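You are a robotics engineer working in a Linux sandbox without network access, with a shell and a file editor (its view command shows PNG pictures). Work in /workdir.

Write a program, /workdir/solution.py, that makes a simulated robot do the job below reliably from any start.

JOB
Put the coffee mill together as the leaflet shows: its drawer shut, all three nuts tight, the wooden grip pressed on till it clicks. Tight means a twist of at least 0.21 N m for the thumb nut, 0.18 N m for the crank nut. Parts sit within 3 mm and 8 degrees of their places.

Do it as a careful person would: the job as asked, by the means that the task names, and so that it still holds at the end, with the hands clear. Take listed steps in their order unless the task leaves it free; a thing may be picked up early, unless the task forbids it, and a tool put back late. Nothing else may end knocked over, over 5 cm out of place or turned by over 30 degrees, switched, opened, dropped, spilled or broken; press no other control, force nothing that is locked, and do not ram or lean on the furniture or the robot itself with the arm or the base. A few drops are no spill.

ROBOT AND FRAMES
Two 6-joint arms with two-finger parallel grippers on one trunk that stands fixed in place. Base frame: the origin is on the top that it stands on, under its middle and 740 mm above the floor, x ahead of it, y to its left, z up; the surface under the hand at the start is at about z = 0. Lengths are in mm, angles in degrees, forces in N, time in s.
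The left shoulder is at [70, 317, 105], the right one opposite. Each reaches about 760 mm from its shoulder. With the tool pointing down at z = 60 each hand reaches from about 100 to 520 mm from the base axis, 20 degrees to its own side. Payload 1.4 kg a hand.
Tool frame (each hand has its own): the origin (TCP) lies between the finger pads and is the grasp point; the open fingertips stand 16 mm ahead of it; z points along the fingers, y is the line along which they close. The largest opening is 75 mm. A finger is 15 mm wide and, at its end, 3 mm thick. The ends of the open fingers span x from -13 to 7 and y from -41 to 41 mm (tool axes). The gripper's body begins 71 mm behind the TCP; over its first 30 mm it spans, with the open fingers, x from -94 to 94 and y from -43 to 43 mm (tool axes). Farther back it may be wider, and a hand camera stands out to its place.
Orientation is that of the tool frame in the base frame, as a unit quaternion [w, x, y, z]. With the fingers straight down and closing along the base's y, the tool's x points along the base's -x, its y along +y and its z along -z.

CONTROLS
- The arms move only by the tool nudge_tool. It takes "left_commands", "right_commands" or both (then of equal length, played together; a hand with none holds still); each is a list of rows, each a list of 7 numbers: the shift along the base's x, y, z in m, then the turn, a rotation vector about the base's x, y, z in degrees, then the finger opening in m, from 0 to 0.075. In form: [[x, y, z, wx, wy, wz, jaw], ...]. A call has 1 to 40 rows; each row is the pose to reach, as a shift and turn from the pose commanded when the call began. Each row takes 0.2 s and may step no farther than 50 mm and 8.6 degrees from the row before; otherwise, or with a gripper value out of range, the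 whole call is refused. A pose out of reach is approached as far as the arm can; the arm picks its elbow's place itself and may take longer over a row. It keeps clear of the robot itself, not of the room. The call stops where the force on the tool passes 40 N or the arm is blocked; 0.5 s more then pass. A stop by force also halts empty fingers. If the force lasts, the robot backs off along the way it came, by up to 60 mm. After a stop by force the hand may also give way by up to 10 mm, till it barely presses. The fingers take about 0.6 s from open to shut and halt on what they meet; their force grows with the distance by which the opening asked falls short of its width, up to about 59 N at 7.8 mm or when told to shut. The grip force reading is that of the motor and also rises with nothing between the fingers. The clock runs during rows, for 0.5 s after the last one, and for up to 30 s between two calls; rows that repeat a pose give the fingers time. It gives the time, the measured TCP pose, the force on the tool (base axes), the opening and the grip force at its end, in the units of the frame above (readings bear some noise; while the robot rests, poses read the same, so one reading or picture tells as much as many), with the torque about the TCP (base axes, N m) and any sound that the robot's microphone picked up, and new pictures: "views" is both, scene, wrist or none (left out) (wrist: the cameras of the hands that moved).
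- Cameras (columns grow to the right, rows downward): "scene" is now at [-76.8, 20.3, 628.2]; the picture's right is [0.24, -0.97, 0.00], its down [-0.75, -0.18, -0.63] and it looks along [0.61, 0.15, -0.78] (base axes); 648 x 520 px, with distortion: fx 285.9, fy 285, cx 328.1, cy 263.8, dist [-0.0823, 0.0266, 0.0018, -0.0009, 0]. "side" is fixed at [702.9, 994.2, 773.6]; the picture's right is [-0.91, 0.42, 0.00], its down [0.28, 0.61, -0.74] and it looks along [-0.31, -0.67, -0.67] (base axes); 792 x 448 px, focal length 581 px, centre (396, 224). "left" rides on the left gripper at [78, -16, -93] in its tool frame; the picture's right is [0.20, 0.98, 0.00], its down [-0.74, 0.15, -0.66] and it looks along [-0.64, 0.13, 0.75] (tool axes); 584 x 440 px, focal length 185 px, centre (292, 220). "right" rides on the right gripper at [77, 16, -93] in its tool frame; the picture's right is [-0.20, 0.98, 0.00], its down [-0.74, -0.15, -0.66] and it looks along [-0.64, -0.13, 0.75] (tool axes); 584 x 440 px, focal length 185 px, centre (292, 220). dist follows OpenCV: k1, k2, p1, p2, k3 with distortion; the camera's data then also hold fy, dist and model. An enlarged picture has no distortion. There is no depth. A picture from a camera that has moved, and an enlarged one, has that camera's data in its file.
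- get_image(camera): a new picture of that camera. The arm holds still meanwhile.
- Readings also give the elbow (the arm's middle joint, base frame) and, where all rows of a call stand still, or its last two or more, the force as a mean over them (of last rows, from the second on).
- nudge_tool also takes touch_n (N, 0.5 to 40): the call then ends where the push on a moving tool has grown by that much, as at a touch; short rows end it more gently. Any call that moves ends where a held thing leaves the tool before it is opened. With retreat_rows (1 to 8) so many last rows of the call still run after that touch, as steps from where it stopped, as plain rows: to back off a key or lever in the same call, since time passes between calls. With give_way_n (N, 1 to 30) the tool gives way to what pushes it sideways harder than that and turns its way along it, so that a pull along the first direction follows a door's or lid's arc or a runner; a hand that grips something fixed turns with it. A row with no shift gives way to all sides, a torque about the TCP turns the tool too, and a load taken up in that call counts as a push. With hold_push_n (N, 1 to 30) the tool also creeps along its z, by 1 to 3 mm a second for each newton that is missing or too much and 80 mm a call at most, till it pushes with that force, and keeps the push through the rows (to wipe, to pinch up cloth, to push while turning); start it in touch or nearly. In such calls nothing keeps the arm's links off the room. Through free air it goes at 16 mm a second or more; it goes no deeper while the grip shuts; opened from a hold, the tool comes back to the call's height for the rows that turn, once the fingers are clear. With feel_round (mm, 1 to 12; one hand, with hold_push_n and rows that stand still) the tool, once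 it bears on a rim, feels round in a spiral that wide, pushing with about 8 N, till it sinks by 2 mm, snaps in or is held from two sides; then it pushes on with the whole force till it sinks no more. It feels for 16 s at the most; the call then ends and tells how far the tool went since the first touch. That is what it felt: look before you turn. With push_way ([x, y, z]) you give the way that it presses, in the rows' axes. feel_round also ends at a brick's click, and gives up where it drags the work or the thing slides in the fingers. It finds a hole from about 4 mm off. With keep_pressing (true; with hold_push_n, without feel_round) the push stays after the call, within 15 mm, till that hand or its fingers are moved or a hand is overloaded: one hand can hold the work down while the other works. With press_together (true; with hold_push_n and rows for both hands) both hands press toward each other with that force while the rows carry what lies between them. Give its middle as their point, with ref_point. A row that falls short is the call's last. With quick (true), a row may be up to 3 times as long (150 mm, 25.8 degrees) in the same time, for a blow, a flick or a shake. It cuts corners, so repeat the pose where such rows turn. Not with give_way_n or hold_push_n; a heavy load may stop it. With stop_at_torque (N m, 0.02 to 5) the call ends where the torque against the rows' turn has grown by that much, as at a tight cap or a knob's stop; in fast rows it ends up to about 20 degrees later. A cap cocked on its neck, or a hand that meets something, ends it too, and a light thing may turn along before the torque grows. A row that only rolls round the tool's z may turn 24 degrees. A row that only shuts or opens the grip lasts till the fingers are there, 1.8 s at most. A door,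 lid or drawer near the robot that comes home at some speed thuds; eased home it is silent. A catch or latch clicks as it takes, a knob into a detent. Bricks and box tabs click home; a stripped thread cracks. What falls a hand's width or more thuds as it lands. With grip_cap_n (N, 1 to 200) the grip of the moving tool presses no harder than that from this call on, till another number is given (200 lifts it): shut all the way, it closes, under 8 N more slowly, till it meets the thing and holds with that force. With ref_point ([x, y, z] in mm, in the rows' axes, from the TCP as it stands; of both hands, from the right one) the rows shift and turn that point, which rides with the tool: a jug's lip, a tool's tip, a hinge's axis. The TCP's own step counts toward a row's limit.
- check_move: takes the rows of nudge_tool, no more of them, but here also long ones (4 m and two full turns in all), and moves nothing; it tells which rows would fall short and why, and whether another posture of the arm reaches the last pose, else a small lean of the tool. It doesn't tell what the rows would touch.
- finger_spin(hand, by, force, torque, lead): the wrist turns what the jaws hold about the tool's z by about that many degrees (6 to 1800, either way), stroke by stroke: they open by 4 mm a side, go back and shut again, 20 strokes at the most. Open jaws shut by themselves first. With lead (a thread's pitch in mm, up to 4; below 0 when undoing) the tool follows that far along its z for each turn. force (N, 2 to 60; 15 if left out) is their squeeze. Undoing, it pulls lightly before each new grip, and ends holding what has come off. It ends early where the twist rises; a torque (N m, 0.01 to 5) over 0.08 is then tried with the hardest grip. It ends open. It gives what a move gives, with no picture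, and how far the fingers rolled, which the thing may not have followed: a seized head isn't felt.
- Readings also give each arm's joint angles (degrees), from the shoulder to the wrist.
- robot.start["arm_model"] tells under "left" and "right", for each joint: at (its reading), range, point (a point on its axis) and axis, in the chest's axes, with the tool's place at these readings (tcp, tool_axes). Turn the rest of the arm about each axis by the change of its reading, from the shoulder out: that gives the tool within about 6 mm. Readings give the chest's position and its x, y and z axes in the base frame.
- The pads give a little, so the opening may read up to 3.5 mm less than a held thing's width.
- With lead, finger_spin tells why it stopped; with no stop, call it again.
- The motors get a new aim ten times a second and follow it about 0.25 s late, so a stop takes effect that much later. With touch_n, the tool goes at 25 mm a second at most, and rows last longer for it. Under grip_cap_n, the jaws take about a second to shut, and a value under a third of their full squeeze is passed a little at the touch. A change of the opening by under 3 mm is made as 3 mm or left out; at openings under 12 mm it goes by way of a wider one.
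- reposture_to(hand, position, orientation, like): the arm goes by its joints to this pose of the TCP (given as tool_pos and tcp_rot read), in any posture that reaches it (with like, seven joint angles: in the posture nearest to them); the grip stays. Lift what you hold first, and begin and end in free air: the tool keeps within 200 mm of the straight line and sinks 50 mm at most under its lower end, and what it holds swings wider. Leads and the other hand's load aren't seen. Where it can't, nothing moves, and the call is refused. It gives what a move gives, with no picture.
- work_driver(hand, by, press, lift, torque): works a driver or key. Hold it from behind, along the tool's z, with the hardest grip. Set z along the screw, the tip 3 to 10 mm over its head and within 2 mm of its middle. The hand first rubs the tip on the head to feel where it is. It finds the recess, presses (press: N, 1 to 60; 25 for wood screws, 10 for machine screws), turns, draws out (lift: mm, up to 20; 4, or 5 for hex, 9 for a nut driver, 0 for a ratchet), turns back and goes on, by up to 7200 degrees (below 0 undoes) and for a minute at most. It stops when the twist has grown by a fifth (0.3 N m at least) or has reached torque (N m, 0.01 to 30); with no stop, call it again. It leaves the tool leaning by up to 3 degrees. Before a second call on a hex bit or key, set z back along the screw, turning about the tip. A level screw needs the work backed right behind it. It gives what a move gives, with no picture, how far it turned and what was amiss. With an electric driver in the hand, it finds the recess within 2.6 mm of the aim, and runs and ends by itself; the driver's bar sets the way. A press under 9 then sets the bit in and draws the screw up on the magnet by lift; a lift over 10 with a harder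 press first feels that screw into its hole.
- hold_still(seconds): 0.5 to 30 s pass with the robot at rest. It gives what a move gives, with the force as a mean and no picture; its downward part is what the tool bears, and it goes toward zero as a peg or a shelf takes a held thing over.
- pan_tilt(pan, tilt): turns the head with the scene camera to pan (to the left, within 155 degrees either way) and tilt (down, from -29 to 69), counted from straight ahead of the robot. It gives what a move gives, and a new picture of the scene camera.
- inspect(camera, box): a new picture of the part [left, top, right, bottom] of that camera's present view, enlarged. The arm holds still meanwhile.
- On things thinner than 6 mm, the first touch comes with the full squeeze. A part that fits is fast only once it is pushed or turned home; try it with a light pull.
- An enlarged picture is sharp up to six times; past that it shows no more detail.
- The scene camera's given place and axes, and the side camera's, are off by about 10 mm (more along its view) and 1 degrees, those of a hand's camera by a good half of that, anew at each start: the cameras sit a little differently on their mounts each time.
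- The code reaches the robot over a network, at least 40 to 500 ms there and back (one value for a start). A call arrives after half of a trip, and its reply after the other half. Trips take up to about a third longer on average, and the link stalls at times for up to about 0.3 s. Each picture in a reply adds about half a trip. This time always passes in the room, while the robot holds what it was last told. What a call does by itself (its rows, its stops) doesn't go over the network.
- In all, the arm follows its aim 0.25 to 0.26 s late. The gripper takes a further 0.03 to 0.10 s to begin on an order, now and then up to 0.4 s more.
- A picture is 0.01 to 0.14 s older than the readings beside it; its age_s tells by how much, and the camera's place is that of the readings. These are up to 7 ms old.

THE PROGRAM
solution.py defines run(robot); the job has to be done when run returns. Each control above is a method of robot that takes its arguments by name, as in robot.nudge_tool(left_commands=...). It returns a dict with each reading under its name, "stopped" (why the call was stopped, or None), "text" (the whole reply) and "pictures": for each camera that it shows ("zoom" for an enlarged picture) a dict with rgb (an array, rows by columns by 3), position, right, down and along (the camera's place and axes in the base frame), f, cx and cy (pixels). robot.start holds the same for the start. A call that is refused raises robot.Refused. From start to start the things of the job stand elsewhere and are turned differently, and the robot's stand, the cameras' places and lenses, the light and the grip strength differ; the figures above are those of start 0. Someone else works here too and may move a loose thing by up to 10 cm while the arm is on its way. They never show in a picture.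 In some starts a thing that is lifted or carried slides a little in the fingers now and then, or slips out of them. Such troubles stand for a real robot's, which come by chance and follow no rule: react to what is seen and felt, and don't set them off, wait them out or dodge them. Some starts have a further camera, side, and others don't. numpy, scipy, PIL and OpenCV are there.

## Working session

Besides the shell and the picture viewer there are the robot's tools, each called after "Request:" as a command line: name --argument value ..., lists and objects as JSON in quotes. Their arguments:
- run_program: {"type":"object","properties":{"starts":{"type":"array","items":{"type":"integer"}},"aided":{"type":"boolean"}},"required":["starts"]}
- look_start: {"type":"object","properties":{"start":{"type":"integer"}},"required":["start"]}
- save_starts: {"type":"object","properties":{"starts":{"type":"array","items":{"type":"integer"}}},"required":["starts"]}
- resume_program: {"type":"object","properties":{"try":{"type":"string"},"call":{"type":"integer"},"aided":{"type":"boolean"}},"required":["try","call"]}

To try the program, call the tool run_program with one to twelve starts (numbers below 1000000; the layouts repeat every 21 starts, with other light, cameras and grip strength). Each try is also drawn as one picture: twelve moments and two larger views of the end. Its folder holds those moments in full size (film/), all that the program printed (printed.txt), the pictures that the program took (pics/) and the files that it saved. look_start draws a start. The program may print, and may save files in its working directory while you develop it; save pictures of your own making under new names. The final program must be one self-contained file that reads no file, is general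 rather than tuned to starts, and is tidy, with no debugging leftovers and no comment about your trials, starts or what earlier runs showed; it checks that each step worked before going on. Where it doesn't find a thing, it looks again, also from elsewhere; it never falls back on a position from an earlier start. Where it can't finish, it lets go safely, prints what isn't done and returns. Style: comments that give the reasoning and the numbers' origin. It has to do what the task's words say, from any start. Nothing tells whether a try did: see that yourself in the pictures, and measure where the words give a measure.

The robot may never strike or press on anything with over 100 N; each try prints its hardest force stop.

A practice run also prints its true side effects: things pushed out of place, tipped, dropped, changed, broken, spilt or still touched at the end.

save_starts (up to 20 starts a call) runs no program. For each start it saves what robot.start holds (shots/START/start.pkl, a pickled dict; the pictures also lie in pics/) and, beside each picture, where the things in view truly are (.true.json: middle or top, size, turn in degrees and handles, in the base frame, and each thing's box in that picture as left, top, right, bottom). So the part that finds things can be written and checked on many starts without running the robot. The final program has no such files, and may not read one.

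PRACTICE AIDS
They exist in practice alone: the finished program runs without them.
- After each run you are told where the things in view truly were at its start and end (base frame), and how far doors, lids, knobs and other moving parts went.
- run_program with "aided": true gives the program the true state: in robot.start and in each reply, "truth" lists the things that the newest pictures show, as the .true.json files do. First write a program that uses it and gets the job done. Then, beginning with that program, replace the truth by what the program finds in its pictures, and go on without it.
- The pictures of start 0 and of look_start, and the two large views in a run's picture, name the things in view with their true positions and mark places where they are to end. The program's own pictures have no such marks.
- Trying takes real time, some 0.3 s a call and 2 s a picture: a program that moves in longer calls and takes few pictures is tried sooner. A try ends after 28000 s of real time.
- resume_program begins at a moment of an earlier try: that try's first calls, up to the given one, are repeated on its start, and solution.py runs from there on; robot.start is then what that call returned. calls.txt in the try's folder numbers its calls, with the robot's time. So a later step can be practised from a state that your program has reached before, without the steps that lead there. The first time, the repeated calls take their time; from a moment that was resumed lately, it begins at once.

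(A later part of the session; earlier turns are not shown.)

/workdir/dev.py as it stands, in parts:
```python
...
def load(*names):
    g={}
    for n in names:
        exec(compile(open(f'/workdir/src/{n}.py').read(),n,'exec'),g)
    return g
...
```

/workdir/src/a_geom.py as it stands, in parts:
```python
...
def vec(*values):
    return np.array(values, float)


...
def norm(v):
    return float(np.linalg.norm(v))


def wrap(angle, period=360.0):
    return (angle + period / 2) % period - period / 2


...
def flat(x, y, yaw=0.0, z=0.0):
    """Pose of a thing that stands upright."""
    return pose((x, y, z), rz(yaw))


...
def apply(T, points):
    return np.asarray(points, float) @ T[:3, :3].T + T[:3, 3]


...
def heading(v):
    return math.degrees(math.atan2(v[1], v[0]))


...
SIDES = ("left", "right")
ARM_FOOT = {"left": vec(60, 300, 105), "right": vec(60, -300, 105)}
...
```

```bash
cd /workdir; cat src/h_bench.py src/j_hands.py src/x_dev.py tmp/lib1.py; cat mk py sv.py dev.py
```

```text
# --------------------------------------------------------------------------------------
# The bench: where the things are, and looking at them with the hand cameras.
# --------------------------------------------------------------------------------------

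class Thing:
    """A part. It lies loose on the table, is held by an arm, or sits in the case."""

    def __init__(self, kind, T, bench):
        self.kind, self.bench, self.lying = kind, bench, T
        self.seat = self.holder = None          # its pose in the case's frame; the arm that holds it
        self.doubt = 5.0                        # how far off its place on the table may be

    def placed(self, x=None):
        """Its pose under a state of the calibration."""
        bearings = self.bench.bearings
        if self.holder:
            return bearings.tool(self.holder.side, self.holder.q, x) @ self.holder.hold
        if self.kind is CASE:
            return bearings.case(x)
        return self.lying if self.seat is None else bearings.case(x) @ self.seat

    T = property(placed)

    @property
    def middle(self):
        return apply(self.T, self.kind.middle)

    @property
    def loose(self):
        return self.seat is None and not self.holder and self.kind not in (CASE, BLOCK)

    def blocks(self):
        if tilt_of(self.T) < 20:
            return placed_blocks(self.kind.blocks, flat(*self.T[:2, 3], yaw_of(self.T), self.T[2, 3]))
        # Tipped over, it takes up the box that holds it.
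        frame = flat(*self.middle[:2], heading(self.T[:3, 2]))
        points = apply(inv(frame) @ self.T, self.kind.mesh.points)
        return placed_blocks([slab(*np.c_[points.min(0), points.max(0)].ravel())], frame)


class Bench(Rig):
    def __init__(self, robot):
        super().__init__(robot)
        self.things, self.ground = [], None

    def the(self, kind):
        return next(thing for thing in self.things if thing.kind is kind)

    def room(self, arm, skip=(), extra=()):
        other = self.arms[SIDES[arm.side == "left"]]
        links, T = link_balls(other.side, other.true_q)
        hand = hand_balls(other.gap, self.bearings.mount(other.side)[:3, 3])[3::4]
        blocks = [thing.blocks() for thing in self.things if thing not in skip and thing is not arm.held]
        return Room(arm.side, self.bearings.mount(arm.side)[:3, 3], blocks + list(extra),
                    np.vstack([links, np.c_[apply(T, hand[:, :3]), hand[:, 3] + 5]]), self.ground)

    def travel(self, arm, T, jaw=None, pace=1.0):
        """Go to a pose by a path that keeps clear of everything."""
        load = None
        if arm.held:
            load = balls_of(arm.held.kind)
            load[:, :3] = apply(arm.hold, load[:, :3])
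        goal = solve_arm(arm.side, T)
        path = None if goal is None else self.room(arm).path(arm.true_q, goal, arm.gap if jaw is None else max(arm.gap, jaw), load)
        if path is None:
            raise Trouble("there is no free path")
        arm.follow(path, pace, jaw, rest=1)

    def others_than(self, *things, near=None):
        """The meshes that may hide something near a point."""
        return [(other.kind.mesh, other.T) for other in self.things
                if other not in things and norm((other.middle - near)[:2]) < 140 + other.kind.radius]

    def spare(self, name, thing):
        """Millimetres to leave around a thing so that it is surely in an enlarged picture."""
        doubt = self.bearings.doubt(Viewpoint(name, self.given(name), self.bearings), thing.placed, thing.middle)
        return 4 + 3 * math.sqrt(np.trace(doubt[:3, :3]) / 3)

    def sight_case(self, name):
        """Learn from a picture of the case. Gives the fit, or None."""
        case = self.the(CASE)
        view = self.look(name, apply(case.T, CASE.mesh.points), self.spare(name, case))
        return self.bearings.learn(view, CASE.mesh, self.bearings.case, self.others_than(case, near=case.middle))

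    def sight_fingers(self, arm):
        """Learn the camera's mount from a picture of the fingers."""
        tips = [(x, y * (arm.gap / 2 + 8), z) for x, z in ((0, 15), (0, -35), (-35, -30)) for y in (-1, 1)]
        view = self.look(arm.side, apply(arm.T, tips), 14)
        view.hiders = []
        return self.bearings.learn(view, finger_mesh(arm.gap), lambda x: self.bearings.tool(arm.side, view.given, x),
                                   noise=spread(0.5, 0.3), least=0.6)

    def sight_loose(self, thing, name):
        """Fit a thing on the table where it is thought to be. Gives the fit, or None."""
        kind, T = thing.kind, thing.T
        view = self.look(name, apply(T, kind.mesh.points), self.spare(name, thing) + 2.5 * thing.doubt)
        prior = self.bearings.doubt(view, thing.placed, thing.middle) + spread((thing.doubt, thing.doubt, 0.3), (0.2, 0.2, 1.5 * thing.doubt))
        fit = locate(view, kind.mesh, T, prior, thing.middle, self.others_than(thing, near=thing.middle), tries=4, restarts=6)
        return fit if fit.cover > 0.45 and fit.strain < 5 else None

    def sight_held(self, arm, view=None, slip=1.0):
        """Measure how the thing sits in the fingers. The pads fix its sideways place, but it
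        may have slid on them or turned about the line on which they close."""
        thing = arm.held
        view = view or self.look(arm.side, apply(thing.T, thing.kind.mesh.points), 4 + 4 * slip)
        prior = spread((0.15 * slip, 0.6, 1.5 * slip), (1.0, 3 * slip, 1.5), rz(heading(arm.T[:3, 1]) - 90))
        fit = locate(view, thing.kind.mesh, thing.T, prior, apply(arm.T, (0, 0, 8)), self.others_than(thing, near=thing.middle),
                     tries=3, restarts=6)
        if fit.cover < 0.4:
            return None
        arm.hold = inv(arm.T) @ fit.T
        return fit


# --------------------------------------------------------------------------------------
# Taking and putting.
# --------------------------------------------------------------------------------------

class Grasp:
    """The tool's pose in a part's frame, with the width between the pads. The fingertips go down
    to `low`; the pads bear on `depth` mm above that, over `point`."""

    def __init__(self, width, low, depth, lean, facing=0.0, point=(0, 0), cost=0.0):
        self.width, self.lean, self.cost = width, lean, cost
        self.opening = min(75.0, width + 16)
        R = tool_rot(facing, lean)
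        # The pad's middle line runs 19 degrees off the tool's z, and the tip is 11 mm wide.
        tip = vec(*point, low + 5.5 * abs(math.sin(math.radians(lean)))) + along(facing) * depth / 2 * math.tan(math.radians(lean - 19))
        self.tool = pose(tip - R @ FINGER_TIP, R)


def likes(kind, step=12):
    """The turns about its own axis that leave a part as it was."""
    return [pose(R=rz(turn)) for turn in range(0, 360, kind.period or step)]


def backed_off(T, distance):
    """The pose from which the tool comes in: between straight above and straight behind."""
    return shifted(T, distance * unit(2 * Z - T[:3, 2]))


class Hands(Bench):
    def settle(self, arm, T, within=0.45, tries=6):
        """The joints stick and stop some 0.5 mm off, at random; nudge them till the TCP is at T."""
        for _ in range(tries):
            miss = T[:3, 3] - arm.T[:3, 3]
            if norm(miss * (1, 1, 0.5)) < within:
                return True
            arm.trim(0.7)
            arm.play([arm.command_for(T)] * 2)
        return False

    def rate(self, room, poses, gap, least=0.5):
        """How good a run of tool poses is, from its clearance and the joints' slack; None if blocked."""
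        spare = min(slack(room.side, T) for T in poses)
        if spare < 2:
            return None
        clear = 99.0
        for T in poses:
            clear = min(clear, room.at(T, gap))
            if clear < least:
                return None
        q = solve_arm(room.side, poses[0])
        return min(clear, 12) + 0.4 * min(spare, 20) - 0.03 * abs(q[5]) - 0.03 * abs(q[4])

    def take_thing(self, arm, thing, grasp, turn):
        """Pick a thing up off the table. `turn` is the like pose of it to which the grasp applies."""
        self.travel(arm, backed_off(thing.T @ turn @ grasp.tool, 40), grasp.opening)
        fit = self.sight_loose(thing, arm.side)
        if fit is None:
            raise Trouble(f"the {thing.kind.name} isn't where it was")
        seen = flat(*fit.p[:2], yaw_of(fit.T) if thing.kind.period else yaw_of(thing.T), fit.p[2]) @ turn
        T = seen @ grasp.tool
        arm.line(backed_off(T, 20), T, speed=60, rest=1)
        self.settle(arm, T, 0.9, 2)
        arm.grip(0)
        if abs(arm.gap - grasp.width + 1) > 3:
            raise Trouble(f"the fingers missed the {thing.kind.name}")
        hold = inv(arm.T) @ seen
        arm.held, arm.hold, thing.holder = thing, hold @ pose(hold[1, :3] * (grasp.tool[:3, 1] @ -grasp.tool[:3, 3] - hold[1, 3])), arm
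        arm.line(shifted(arm.aimed, 30 * Z), speed=60, rest=1)
        arm.trim()
        return self.sight_held(arm)

    def sink(self, arm, T, speed=25):
        """Lower the hand to T. Gives whether it got there: the joints' friction alone leaves it
        up to 1.2 mm short, and beyond that the arm bears on something with 3 N for each mm."""
        arm.line(T, speed=speed, rest=1)
        if 1.0 < arm.T[2, 3] - T[2, 3] < 2.0:
            arm.line(shifted(T, -1.5 * Z), speed=speed, rest=1)
        return arm.T[2, 3] - T[2, 3] < 1.0

    def feel_in(self, arm, T, capture, doubt=(1.5, 0.9), tries=14):
        """Get a bore over its shaft. T is the tool's pose at first touch. The wrist is too soft
        to slide the part about, so it is dabbed down where the hole most likely is; each miss
        rules out what lies within `capture` mm. Gives the pose found, with the part 3.5 mm in."""
        ticks = np.arange(-7, 7.01, 0.35)
        ahead, aside = np.meshgrid(ticks, ticks, indexing="ij")
        axes = rz(heading(T[:3, 1]) - 90)
        belief = (1 + (ahead / doubt[0]) ** 2 / 4 + (aside / doubt[1]) ** 2 / 4) ** -3
        for _ in range(tries):
            best = ndimage.gaussian_filter(belief, capture / 0.7).argmax()
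            aim = shifted(T, axes @ (ahead.flat[best], aside.flat[best], 0))
            # Coming from above, the joints have taken up their play before the last step.
            arm.line(shifted(aim, 8 * Z), shifted(aim, 2.5 * Z), speed=40, rest=1)
            self.settle(arm, shifted(aim, 2.5 * Z), max(0.5, capture / 2.5), 3)
            landed = (arm.T[:3, 3] - T[:3, 3]) @ axes
            if self.sink(arm, shifted(aim, -3.5 * Z)):
                return aim
            belief *= 1 - 0.85 * np.exp(-(((ahead - landed[0]) ** 2 + (aside - landed[1]) ** 2) / capture ** 2) ** 2)
            arm.line(shifted(aim, 5 * Z), speed=40)
        raise Trouble(f"the {arm.held.kind.name} doesn't go on")


# ---- development only ----
import pickle, os
np.set_printoptions(precision=2,suppress=True,linewidth=200)
_LOG=open('log.txt','a')
_CALLS=open('replies.txt','a')
def log(*a):
    print(*a,file=_LOG,flush=True)
def truth_things(t):
    t=t['things'] if isinstance(t,dict) else t
    out={}
    for x in t: out[x['name']+('2' if x['name'] in out else '')]=x
    return out
TRUTH={}; _T0=time.time()
class Spy:
    def __init__(s,robot):
        s._r=robot; s.start=robot.start; s.Refused=robot.Refused; s.n=0; s.calls=0; s.clock=0; s.truth=robot.start.get('truth'); s.last=robot.start
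        if s.truth: TRUTH.update(truth_things(s.truth))
    def __getattr__(s,name):
        f=getattr(s._r,name)
        def call(**k):
            r=f(**k); s.calls+=1; s.clock=r.get('clock',s.clock)
            if 'left_tool_pos' in r: s.last=r
            if r.get('truth'): s.truth=r['truth']; TRUTH.update(truth_things(s.truth))
            extra=[l for l in r['text'].split('\n') if not l.startswith(('left_','right_','chest','clock','head pan','truth'))] if name not in('inspect','get_image') else []
            print('#%d %.1f [%.0f] %s'%(s.calls,s.clock,time.time()-_T0,name),[len(v) if isinstance(v,list) else v for v in k.values()],[l[:400] for l in extra],file=_CALLS,flush=True)
            if r.get('stopped') or any(w in r['text'] for w in ('sound','heard','click','thud','crack')): log('   #%d %.0fs %s'%(s.calls,s.clock,name),r.get('stopped'),extra)
            return r
        return call
_look=Rig.look
def _look2(self,name,points=None,around=0.0):
    v=_look(self,name,points,around); s=self.robot; v.n=s.n
    d=dict(f=v.f,cx=v.centre[0]+.5,cy=v.centre[1]+.5,camera=v.camera,name=name,given=v.given,x=self.bearings.x.copy(),mounts=self.bearings.mounts,truth=s.truth,call=s.calls,
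           q={k:a.q for k,a in self.arms.items()},gap={k:a.gap for k,a in self.arms.items()},T={k:a.T for k,a in self.arms.items()},
           png=cv2.imencode('.png',v.rgb[...,::-1])[1])
    pickle.dump(d,open('v%03d.pkl'%s.n,'wb')); s.n+=1
    return v
Rig.look=_look2
NAMES={'mill case':(CASE,(0,8)),'grounds drawer':(DRAWER,(0,-33.5)),'outer burr':(BURR,(0,0)),'steel spindle':(SPINDLE,(0,0)),'thrust washer':(WASHER,(0,0)),'cone burr':(CONE,(0,0)),'spindle sleeve':(SLEEVE,(0,0)),'red hopper':(HOPPER,(0,0)),'hopper cover':(COVER,(0,0)),'notched grind ring':(GRIND_RING,(0,0)),'lock ring':(LOCK_RING,(0,0)),'crank arm':(CRANK,(-34.5,0)),'thumb nut':(THUMB_NUT,(0,0)),'thumb nut2':(THUMB_NUT,(0,0)),'crank nut':(CRANK_NUT,(0,0)),'wooden crank grip':(GRIP,(0,0))}
def true_pose(n,t=None):
    t=t or TRUTH[n]; k,off=NAMES[n]
    return flat(*t['centre'][:2],t['yaw'],t['foot_top_z'][0])@pose((*off,0))
def tell(b,*names):
    b.robot.get_image(camera='scene'); C=true_pose('mill case')
    for n in names:
        t=TRUTH[n]; T=inv(C)@true_pose(n); log('      truth #%d'%b.robot.calls,n,T[:3,3],'yaw %.0f tilt'%yaw_of(T),t['tilt'],t['foot_top_z'])
def _wrap(cls,name):
    f=getattr(cls,name)
    def w(self,*a,**k):
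        r=f(self,*a,**k); log('    %s v%d #%d'%(name,self.robot.n-1,self.robot.calls),[x.kind.name if isinstance(x,Thing) else x.side if isinstance(x,Arm) else x for x in a if isinstance(x,(Thing,Arm,str))],r and '%.2f n%d s%.1f %s'%(r.cover,r.count,r.strain,r.step)); return r
    setattr(cls,name,w)
for _n in dir(Bench):
    if _n.startswith('sight_'): _wrap(Bench,_n)
def save_state(b,tag):
    r=b.robot; b.robot=None
    try: pickle.dump(b,open('state_%s.pkl'%tag,'wb'))
    except Exception as e: log('no save',e)
    b.robot=r; log('STATE',tag,'call',r.calls,'clock',r.clock)

_play=Arm.play; _K=open('stiff.txt','a')
def _play2(self,*a,**k):
    r=_play(self,*a,**k); q=solve_arm(self.side,self.aim)
    if q is not None: print(self.rig.robot.calls,*np.round(np.r_[self.q,q-self.q,self.force,r[self.side+'_torque']],3),file=_K,flush=True)
    return r
Arm.play=_play2
_sink=Hands.sink
def _sink2(self,arm,T,*a,**k):
    C=inv(self.bearings.case()); H=arm.hold if arm.held else np.eye(4); p0=(C@arm.T@H)[:3,3]; r=_sink(self,arm,T,*a,**k)
    log('     sink #%d'%self.robot.calls,r,p0,'->',(C@arm.T@H)[:3,3],'short %.1f'%(arm.T[2,3]-T[2,3]),'F',arm.force); return r
Hands.sink=_sink2
def eye_pose(side,bear,room,target,az,el,dist,gap=75):
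    """tool pose whose camera looks at target from that direction, target above the fingers"""
    best=None
    for lean in (-10,0,10,20,30,40):
        for df in (0,-25,25):
            R=tool_rot(az+df,lean); eye=target-dist*(rz(az)@vec(math.cos(math.radians(el)),0,-math.sin(math.radians(el))))
            T=pose(eye-R@bear.mount(side)[:3,3],R); l=apply(inv(T),target)-bear.mount(side)[:3,3]
            # angle from the tool axis toward the fingers
            a=math.degrees(math.atan2(-l[0],l[2])); s=math.degrees(math.atan2(l[1],l[2]))
            if not -2<a<24 or abs(s)>35 or room.at(T,gap)<25: continue
            c=abs(a-10)+abs(df)*0.2
            if best is None or c<best[0]: best=(c,T)

def park(side): return pose(ARM_FOOT[side]*(1,1,0)+vec(0,0,270)+190*along(50 if side=='left' else 10),tool_rot(50 if side=='left' else 10,45))
def dump(b,tag):
    d=dict(x=b.bearings.x,P=b.bearings.P,mounts=b.bearings.mounts,lenses=b.lenses,truth=TRUTH,things=[(t.kind.name,t.lying,t.seat,t.holder and t.holder.side,t.doubt) for t in b.things],arms={s:(a.aim,a.jaw,a.hold) for s,a in b.arms.items()},calls=b.robot.calls,extra=getattr(b,'extra',{}))
    b.take(b.robot.hold_still(seconds=0.5)); d['calls']=b.robot.calls
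    pickle.dump(d,open('state_%s.pkl'%tag,'wb')); log('STATE',tag,'call',b.robot.calls,'clock',b.robot.clock)
def restore(robot,f,cls=None):
    d=pickle.load(open(f,'rb')); robot=Spy(robot); robot.start=dict(robot.start,pictures=d['lenses']); robot.calls=d['calls']; b=(cls or Hands)(robot); TRUTH.update(d['truth'])
    b.bearings.x,b.bearings.P,b.bearings.mounts=d['x'],d['P'],d['mounts']; K={k.name:k for k in globals().values() if isinstance(k,Kind)}; b.extra=d['extra']
    for s,(aim,jaw,hold) in d['arms'].items(): b.arms[s].aim,b.arms[s].jaw,b.arms[s].hold=aim,jaw,hold
    for n,T,seat,h,dbt in d['things']:
        t=Thing(K[n],T,b); t.seat=seat; t.doubt=dbt; b.things.append(t)
        if h: t.holder=b.arms[h]; b.arms[h].held=t
    return b
def begin(robot):
    robot=Spy(robot); b=Hands(robot); B=b.bearings
    for side in SIDES: b.travel(b.arms[side],shifted(b.arms[side].T,10*Z)) 
    for side in SIDES:
        a=b.arms[side]; b.sight_fingers(a); a.grip(45); b.sight_fingers(a); a.grip(75)
    def fill():
        b.things=[]
        for n,(k,off) in NAMES.items():
            if n not in TRUTH: continue
            T=true_pose(n)
            if k is GRIP: T=pose(TRUTH[n]['centre'],rz(TRUTH[n]['yaw'])@ry(86))@pose((0,0,-19))
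            b.things.append(Thing(k,T,b))
            if k is SPINDLE: b.things.append(Thing(BLOCK,flat(*T[:2,3],0),b))
    B.forget_case(true_pose('mill case'),0.4,0.4); fill()
    for side in SIDES: b.travel(b.arms[side],park(side))
    robot.get_image(camera='scene'); fill(); b.sight_case('scene')
    side='left'; a=b.arms[side]; target=apply(B.case(),(0,0,60)); h=heading(target-ARM_FOOT[side]); r=norm((target-ARM_FOOT[side])[:2]); n=0
    for az,el,dist in [(h,45,max(300,r-150)),(h+40,50,max(280,r-150)),(h+70,65,270),(h,70,260),(h-70,65,270),(h-40,45,max(300,r-150))]:
        T=eye_pose(side,B,b.room(a),target,az,el,dist)
        if T is None: continue
        b.travel(a,T); b.sight_case(side)
    fill(); log(len(b.things),B.x[:18]); return b
def plan(b,arm,thing,grasps,seats,path):
    """best (grasp, turn, seat)"""
    best=None; r0=b.room(arm,skip=[thing]); C=b.bearings.case()
    for g in grasps:
        picks=[(b.rate(r0,[thing.T@t@g.tool,backed_off(thing.T@t@g.tool,40),shifted(thing.T@t@g.tool,30*Z)],g.opening),i) for i,t in enumerate(likes(thing.kind))]
        puts=[(b.rate(r0,[C@s@pose(d)@g.tool for d in path],g.width+8),i) for i,s in enumerate(seats)]
        picks=[p for p in picks if p[0] is not None]; puts=[p for p in puts if p[0] is not None]
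        if picks and puts:
            c=max(picks)[0]+max(puts)[0]-g.cost
            if best is None or c>best[0]: best=(c,g,likes(thing.kind)[max(picks)[1]],seats[max(puts)[1]])
    log('PLAN',thing.kind.name,best and (round(best[0],1),best[1].lean,round(yaw_of(thing.T@best[2]@best[1].tool)+180),round(yaw_of(C@best[3]@best[1].tool)+180)))
    return best[1:]
def let_go(b,arm,seat,more=14):
    t=arm.held; arm.grip(min(75,arm.gap+more)); t.seat,t.holder,arm.held=seat,None,None
def say(arm,tag,P=None):
    log('   ',tag,'#%d'%arm.rig.robot.calls,'part',(inv(arm.rig.bearings.case())@arm.T@arm.hold)[:3,3],'lag',arm.aim[:3,3]-arm.read[:3,3],rotvec(arm.aim@inv(arm.read)),'F',arm.force,'gap',arm.gap)
def part_at(arm): return (inv(arm.rig.bearings.case())@arm.T@arm.hold)[:3,3]
def peck_map(b,a,T,gate,n,r,sink=3.0,up=3.0,seed=0):
    rng=np.random.default_rng(seed); out=[]
    for k in range(n):
        o=vec(*rng.uniform(-r,r,2),0); a.line(shifted(T,o+(gate+up)*Z),speed=30,rest=1); p0=part_at(a)
        a.line(shifted(T,o+(gate-sink)*Z),speed=20,rest=1); p1=part_at(a)
        log('   peck',p0,p1,'lag',a.aim[:3,3]-a.read[:3,3],'F',a.force); out.append((p1,o))
        a.line(shifted(T,o+(gate+up)*Z),speed=40)
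    return out
def tr(b,n):
    b.robot.get_image(camera='scene'); return (inv(b.bearings.case())@true_pose(n))[:3,3]
def plan2(b,arm,thing,grasps,z,release):
    sp=b.the(SPINDLE); sp.kind=Kind('x',SPINDLE.mesh,[post(3,0,141)]); r=plan(b,arm,thing,grasps,[pose((0,0,z))@k for k in likes(WASHER)],[(0,0,226-z),(0,0,release-z)]); sp.kind=SPINDLE; return r
def ring_down(b,a,t,name,seat,z,release):
    B=b.bearings; top=206
    T=B.case()@seat@inv(a.hold); H=top-z
    a.line(shifted(T,(H+3)*Z),speed=30,rest=1); b.settle(a,shifted(T,(H+3)*Z),0.8,3); say(a,'hover'); tell(b,name,'steel spindle')
    for h in (top-4,top-10,top-16,top-24,release):
        if h<release: continue
        a.line(shifted(T,(h-z)*Z),speed=25,rest=1); say(a,h)
        if a.aim[2,3]-a.read[2,3]<-2.2: break
    tell(b,name,'steel spindle'); b.look('left',t.middle,30); let_go(b,a,seat,10); tell(b,name,'steel spindle')
    a.line(shifted(a.aimed,(top+15-a.T[2,3]+15)*Z)); tell(b,name,'steel spindle'); dump(b,t.kind.name.split()[0])
def ring_on(b,a,t,name,grasps,z,release):
    B=b.bearings; top=206
    g,turn,seat=plan2(b,a,t,grasps,z,release)
    b.take_thing(a,t,g,turn); log(inv(g.tool)[:3,3],a.hold[:3,3],rotvec(a.hold@g.tool),a.gap)
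    b.travel(a,B.case()@seat@pose((0,0,top+12-z))@inv(a.hold)); b.sight_held(a); b.look('left',apply(B.case(),(0,0,top)),25)
    ring_down(b,a,t,name,seat,z,release)
def arc_of(b,a,t,g,P,gap):
    room=b.room(a,skip=[t]); ok=[]
    for th in range(0,360,10):
        T=P@pose(R=rz(th))@g.tool; ok.append(slack(a.side,T)>3 and room.at(T,gap)>1)
    best=(0,0)
    for i in range(36):
        n=0
        while n<36 and ok[(i-n)%36]: n+=1
        best=max(best,(n,i))
    return best[1]*10,(best[0]-1)*10
def nut_truth(b,P):
    b.robot.get_image(camera='scene')
    c=[x for x in b.robot.truth if x['name'].endswith('nut') and norm(vec(*x['centre'][:2])-P[:2,3])<25]
    return [(x['centre'],x['yaw'],x['tilt'],x['foot_top_z']) for x in c]
def tsay(a,tag): log('   ',tag,'#%d'%a.rig.robot.calls,part_at(a),'lag',a.aim[:3,3]-a.read[:3,3],rotvec(a.aim@inv(a.read)),'F',a.force,'M',a.rig.robot.last[a.side+'_torque'],'gap',a.gap)
#!/bin/bash
cd /workdir; cat src/[a-w]_*.py src/x_dev.py "$@" > solution.py; python3 -m py_compile solution.py
#!/bin/bash
cd /workdir; rm -f tmp/a.png; PYTHONPATH=$PYTHONPATH:/workdir OMP_NUM_THREADS=1 OPENBLAS_NUM_THREADS=1 exec python3 "$@"
# sv.py run cols scale gain n n n : montage of saved views
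from dev import *
run=glob.glob(f'runs/{sys.argv[1]}*')[0]; ims=[]
for k in sys.argv[5:]:
    im=cv2.imdecode(pickle.load(open(f'{run}/v{int(k):03d}.pkl','rb'))['png'],1)[...,::-1]; s=float(sys.argv[3])
    im=cv2.resize(np.clip(im*float(sys.argv[4]),0,255).astype(np.uint8),None,fx=s,fy=s,interpolation=cv2.INTER_AREA); cv2.putText(im,k,(4,16),0,0.6,(255,0,255),2); ims.append(im)
grid(ims,int(sys.argv[2]))
import sys,pickle,glob,json,os
def load(*names):
    g={}
    for n in names:
        exec(compile(open(f'/workdir/src/{n}.py').read(),n,'exec'),g)
    return g
import numpy as np, cv2
np.set_printoptions(precision=2,suppress=True,linewidth=200)
def draw(g,view,items,scale=1,img=None,gain=1.0,count=900):
    im=cv2.resize(np.clip(view.rgb*gain,0,255).astype(np.uint8),None,fx=scale,fy=scale,interpolation=cv2.INTER_CUBIC) if img is None else img
    cols=[(0,255,0),(255,0,255),(0,255,255),(255,255,0),(255,128,0)]
    for k,(m,T) in enumerate(items):
        e,s=g['outline'](view,m,T,[x for j,x in enumerate(items) if j!=k],count)
        if not len(e): continue
        P,_=g['edge_points'](m,e,s); at=(view.project(g['apply'](T,P))+0.5)*scale-0.5
        at=np.round(at).astype(int); ok=(at[:,0]>=0)&(at[:,1]>=0)&(at[:,0]<im.shape[1])&(at[:,1]<im.shape[0]); at=at[ok]
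        im[at[:,1],at[:,0]]=cols[k%5]
        if scale>1: im[np.minimum(at[:,1]+1,im.shape[0]-1),at[:,0]]=cols[k%5]
    return im
def grid(ims,cols,out='/workdir/tmp/a.png'):
    h=max(i.shape[0] for i in ims); w=max(i.shape[1] for i in ims); rows=(len(ims)+cols-1)//cols
    W=np.zeros((rows*h,cols*w,3),np.uint8)
    for k,i in enumerate(ims): W[k//cols*h:k//cols*h+i.shape[0],k%cols*w:k%cols*w+i.shape[1]]=i
    cv2.imwrite(out,W[...,::-1])
def things(t):
    out={}
    for x in t: out[x['name']+('2' if x['name'] in out else '')]=x
    return out
CORE=('a_geom','b_mesh','c_parts','d_vision','e_bearings','f_room','g_rig')
def loadview(g,f):
    d=pickle.load(open(f,'rb')); d['rgb']=cv2.imdecode(d['png'],1)[...,::-1]
    v=g['View'](d,d['camera']); v.name=d['name']; v.given=d['given']; v.d=d
    if v.name!='scene':
        b=g['Bearings'](d['mounts']); b.x=d['x']; v.hiders=[g['finger_mesh'](d['gap'][v.name]).at(g['inv'](b.mount(v.name)))]
    return v
```

```bash
cd /workdir; cat tmp/e7.py; echo ------; cat tmp/e8.py; echo -----; cat runs/024_start13/log.txt | tail -60; cat tmp/lay4.py
```

```text
def run(robot):
    b=restore(robot,'/workdir/runs/023_start13/state_crank.pkl'); a=b.arms['left']; B=b.bearings
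    sp=b.the(SPINDLE); t=b.the(CRANK_NUT)
    b.robot.get_image(camera='scene')
    old=b.sight_loose
    def sl(thing,name):
        f=old(thing,name)
        return f if f else Fit(shifted(true_pose('crank nut'),vec(0,0,0)))
    b.sight_loose=sl
    g=Grasp(27.4,4,10,40); P=B.case()@pose((0,0,196)); sp.kind=Kind('x',SPINDLE.mesh,[post(3,0,125)]); th,span=arc_of(b,a,t,g,P,35); log(th,span)
    g,turn,seat=plan(b,a,t,[g],[flat(0,0,th-span/2,196)],[(0,0,0),(0,0,22)]); sp.kind=SPINDLE
    b.take_thing(a,t,g,turn); log(inv(g.tool)[:3,3],a.hold[:3,3],rotvec(a.hold@g.tool),a.gap)
    b.travel(a,B.case()@seat@pose((0,0,22))@inv(a.hold)); b.sight_held(a); b.look('left',apply(P,(0,0,10)),30); dump(b,'nuthover')
    T=B.case()@seat@inv(a.hold); A=b.feel_in(a,shifted(T,10*Z),1.5); log(nut_truth(b,P))
    for h in (5,7,9,11,13,15):
        ok=b.sink(a,shifted(A,-h*Z)); log(nut_truth(b,P))
        if not ok: break
    b.look('left',apply(P,(0,0,5)),30); dump(b,'on'); c=apply(a.T@a.hold,(0,0,0)); w=a.gap
    T=turned(shifted(a.T,-0.7*Z),span/2*Z,c); z0=nut_truth(b,P)[0][0][2]; z=z0; b.extra=dict(T=T,c=c,span=span)
    for k in range(26):
        n=10 if k<4 else 7
        Tk=shifted(T,(z-z0)*Z); arc=[a.command_for(turned(Tk,-s*Z,c)) for s in span*(0.5-0.5*np.cos(np.linspace(0,np.pi,n+1)))]
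        if k==0: a.play(arc[6:],w-3,quick=True)
        else: a.play([arc[-1]]*2+arc[-2::-1]+[arc[0]]*3+arc[1:],[w+9]*(n+3)+[w-3]*(n+2),quick=True)
        lag=rotvec(a.aim@inv(a.read)); nt=nut_truth(b,P)
        log(k,'#%d'%b.robot.calls,'t %.0f'%b.robot.clock,'lag',a.aim[:3,3]-a.read[:3,3],lag,'M',b.robot.last['left_torque'],'gap',a.gap,b.robot.last['left_grasp_force'],nt,[(TRUTH[x]['yaw'],TRUTH[x]['tilt']) for x in ('crank arm','steel spindle')]); z=nt[0][0][2]
        if abs(wrap(TRUTH['crank arm']['yaw']-yaw_of(b.the(CRANK).T)))>50 or lag[2]<-0.8 and k>3: break
    b.look('left',apply(P,(0,0,5)),30); dump(b,'tight')
------
def run(robot):
    r0=robot; robot=Spy(robot); b=Hands(robot); rng=np.random.default_rng(int(abs(robot.start['head pan, tilt'][0])*10)); out=[]
    for side in SIDES: b.travel(b.arms[side],shifted(b.arms[side].T,10*Z)); b.travel(b.arms[side],park(side))
    for side in SIDES:
        a=b.arms[side]; room=b.room(a); q0=solve_arm(side,a.aim); n=0
        while n<130:
            q=rng.uniform(JOINT_LOW,JOINT_HIGH)
            if room.at_joints(q,75)<5 or not room.free_run(q0,q,75,None,3): continue
            Q=[q0+(q-q0)*s for s in np.linspace(0,1,21)[1:]]; P=[forward(side,x) for x in Q]
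            if apart(P[-1],a.aim)[1]>170: continue
            rows=[[float(v) for v in (*(A[:3,3]-a.aim[:3,3])/1000,*rotvec(A@inv(a.aim)),0.075)] for A in P]
            try: r=r0.check_move(**{side+'_commands':rows})
            except robot.Refused as e: continue
            out.append((side,np.array(Q),r['text'])); n+=1
    pickle.dump(out,open('probe.pkl','wb')); print(robot.start['arm_model']['left'] and [j['range'] for j in robot.start['arm_model']['left']['joints']])
-----
190 110
PLAN crank nut (np.float64(30.7), 40, 312, 360)
    sight_loose v0 #432 ['crank nut', 'left'] None
    sight_held v1 #437 ['left'] 0.52 n415 s1.7 [0.19 0.18 1.91 1.55 2.03 0.37]
[ 6.31  0.   19.84] [ 5.94  0.16 18.4 ] [ 0.11  2.58 -0.71] 26.8
    sight_held v2 #439 ['left'] 0.58 n333 s0.4 [-0.    0.06 -0.02 -0.34  0.26  0.12]
STATE nuthover call 441 clock 584.1
     sink #446 False [ -0.22   0.1  207.71] -> [ -3.53   3.04 206.28] short 3.6 F [-1.3 -0.4  1.1]
     sink #452 True [  1.57  -1.02 207.94] -> [  0.59  -0.89 202.04] short -0.4 F [ 0.1 -0.6  0.6]
[([353.0, 283.0, 212.0], -97.0, 3, [201.0, 222.0])]
     sink #454 True [  0.59  -0.89 202.04] -> [  1.18  -1.47 200.12] short -0.8 F [ 1.2 -0.7  2.1]
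[([353.0, 283.0, 210.0], -97.0, 2, [199.0, 220.0])]
     sink #456 True [  1.18  -1.47 200.12] -> [  1.64  -1.4  198.22] short -0.7 F [ 1.  -0.3  2.6]
[([352.0, 282.0, 208.0], -98.0, 1, [198.0, 218.0])]
     sink #459 True [  1.64  -1.4  198.22] -> [ -0.03   0.58 198.02] short 1.0 F [0.3 0.  3.9]
[([355.0, 282.0, 208.0], -98.0, 1, [198.0, 218.0])]
     sink #461 False [ -0.03   0.58 198.02] -> [  0.35   1.63 198.16] short 3.1 F [ 0.2 -0.2  4.9]
[([355.0, 282.0, 208.0], -98.0, 1, [198.0, 218.0])]
STATE on call 464 clock 605.3
0 #467 t 607 lag [ 0.11 -0.2  -0.46] [ 0.62  0.07 -0.75] M [0.06, 0.05, 0.02] gap 26.8 23.0 [([354.0, 282.0, 208.0], -153.0, 1, [198.0, 218.0])] [(163.0, 3), (-107.0, 1)]
1 #469 t 614 lag [-0.89  0.6  -0.36] [ 0.45  0.2  -0.63] M [-0.01, 0.06, -0.02] gap 27.3 20.6 [([355.0, 281.0, 208.0], 98.0, 1, [197.0, 218.0])] [(99.0, 2), (-171.0, 1)]
STATE tight call 471 clock 615.1
from dev import *
g=load('a_geom'); globals().update(g)
L=json.load(open('layouts.json')); ims=[]
s=0.28
def P(p): return (int(215-p[1]*s+50),int(265-p[0]*s))
ab={'outer burr':'B','steel spindle':'S','thrust washer':'w','cone burr':'c','spindle sleeve':'s','red hopper':'H','hopper cover':'C','notched grind ring':'g','lock ring':'l','crank arm':'K','thumb nut':'t','crank nut':'n','wooden crank grip':'G','grounds drawer':'D'}
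for k in range(20):
    im=np.full((300,400,3),255,np.uint8)
    for sd in SIDES:
        cv2.circle(im,P(ARM_FOOT[sd]),12,(0,0,0),-1)
        for r in (450,600): cv2.circle(im,P(ARM_FOOT[sd]),int(r*s),(200,200,200),1)
    for t in L[str(k)]:
        T=flat(*t['centre'][:2],t['yaw']); a,b=t['size'][0]/2,t['size'][1]/2
        if t['name']=='steel spindle': a=b=30
        pts=np.array([P(apply(T,(x,y,0))) for x,y in((a,b),(-a,b),(-a,-b),(a,-b))])
        cv2.polylines(im,[pts],True,(200,0,0) if t['name']=='mill case' else (0,0,200),1)
        if t['name']=='mill case': cv2.line(im,P(t['centre']),P(apply(T,(0,-200,0))),(200,0,0),2)
        else: cv2.putText(im,ab[t['name']],P(t['centre']),0,0.4,(0,100,0),1)
    cv2.putText(im,str(k),(5,20),0,0.7,(0,0,0),2); cv2.rectangle(im,(0,0),(399,299),(0,0,0),1); ims.append(im)
grid(ims,4)
```

View /workdir/start0/pics/000_scene.png

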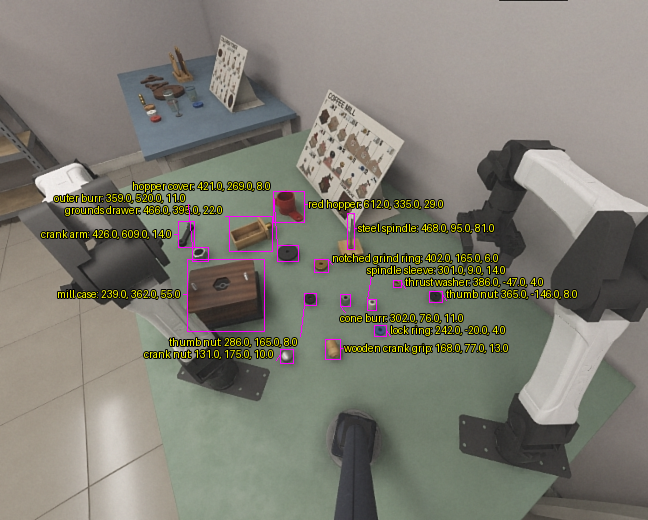

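```bash
cd /workdir; cat > tmp/far.py <<'E'
from dev import *
g=load('a_geom'); globals().update(g)
L=json.load(open('layouts.json'))
for k in range(20):
    out=[]
    for t in L[str(k)]:
        r=[norm((vec(*t['centre'])-ARM_FOOT[s])[:2]) for s in SIDES]
        if t['name']=='mill case':
            s=int(np.argmin(r)); c=apply(flat(*t['centre'][:2],t['yaw']),(0,8,0))
            head='%2d case %s r %.0f/%.0f open rel %.0f'%(k,SIDES[s][0],min(r),max(r),wrap(t['yaw']-90-heading(c-ARM_FOOT[SIDES[s]])))
        elif min(r)>590: out.append('%s %.0f'%(t['name'].split()[-1],min(r)))
    print(head,len(L[str(k)]),out)
E
./py tmp/far.py; ./py tmp/lay4.py
```

```text
 0 case l r 189/686 open rel 8 16 []
 1 case l r 383/615 open rel -121 16 []
 2 case l r 412/505 open rel 128 16 ['drawer 670', 'hopper 596', 'cover 721']
 3 case l r 287/578 open rel -163 16 ['ring 623']
 4 case r r 446/452 open rel 43 16 ['cover 713', 'arm 695']
 5 case r r 502/558 open rel 61 16 ['drawer 673', 'hopper 654']
 6 case r r 461/489 open rel 51 16 ['burr 708', 'hopper 623', 'cover 601']
 7 case l r 358/581 open rel 151 16 ['drawer 613']
 8 case l r 354/520 open rel -39 16 []
 9 case l r 298/585 open rel -165 16 []
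10 case l r 278/602 open rel 133 16 []
11 case l r 413/628 open rel 154 16 ['hopper 599']
12 case l r 406/567 open rel 26 16 []
13 case l r 288/655 open rel 138 16 []
14 case r r 469/536 open rel 66 16 ['drawer 620', 'hopper 759', 'cover 698']
15 case r r 316/651 open rel -46 16 ['burr 694']
16 case l r 427/639 open rel 148 16 []
17 case l r 374/524 open rel 166 16 ['burr 603']
18 case r r 505/589 open rel -123 16 ['drawer 700', 'hopper 650']
19 case r r 467/533 open rel 61 16 ['drawer 599', 'hopper 684', 'cover 719']
```

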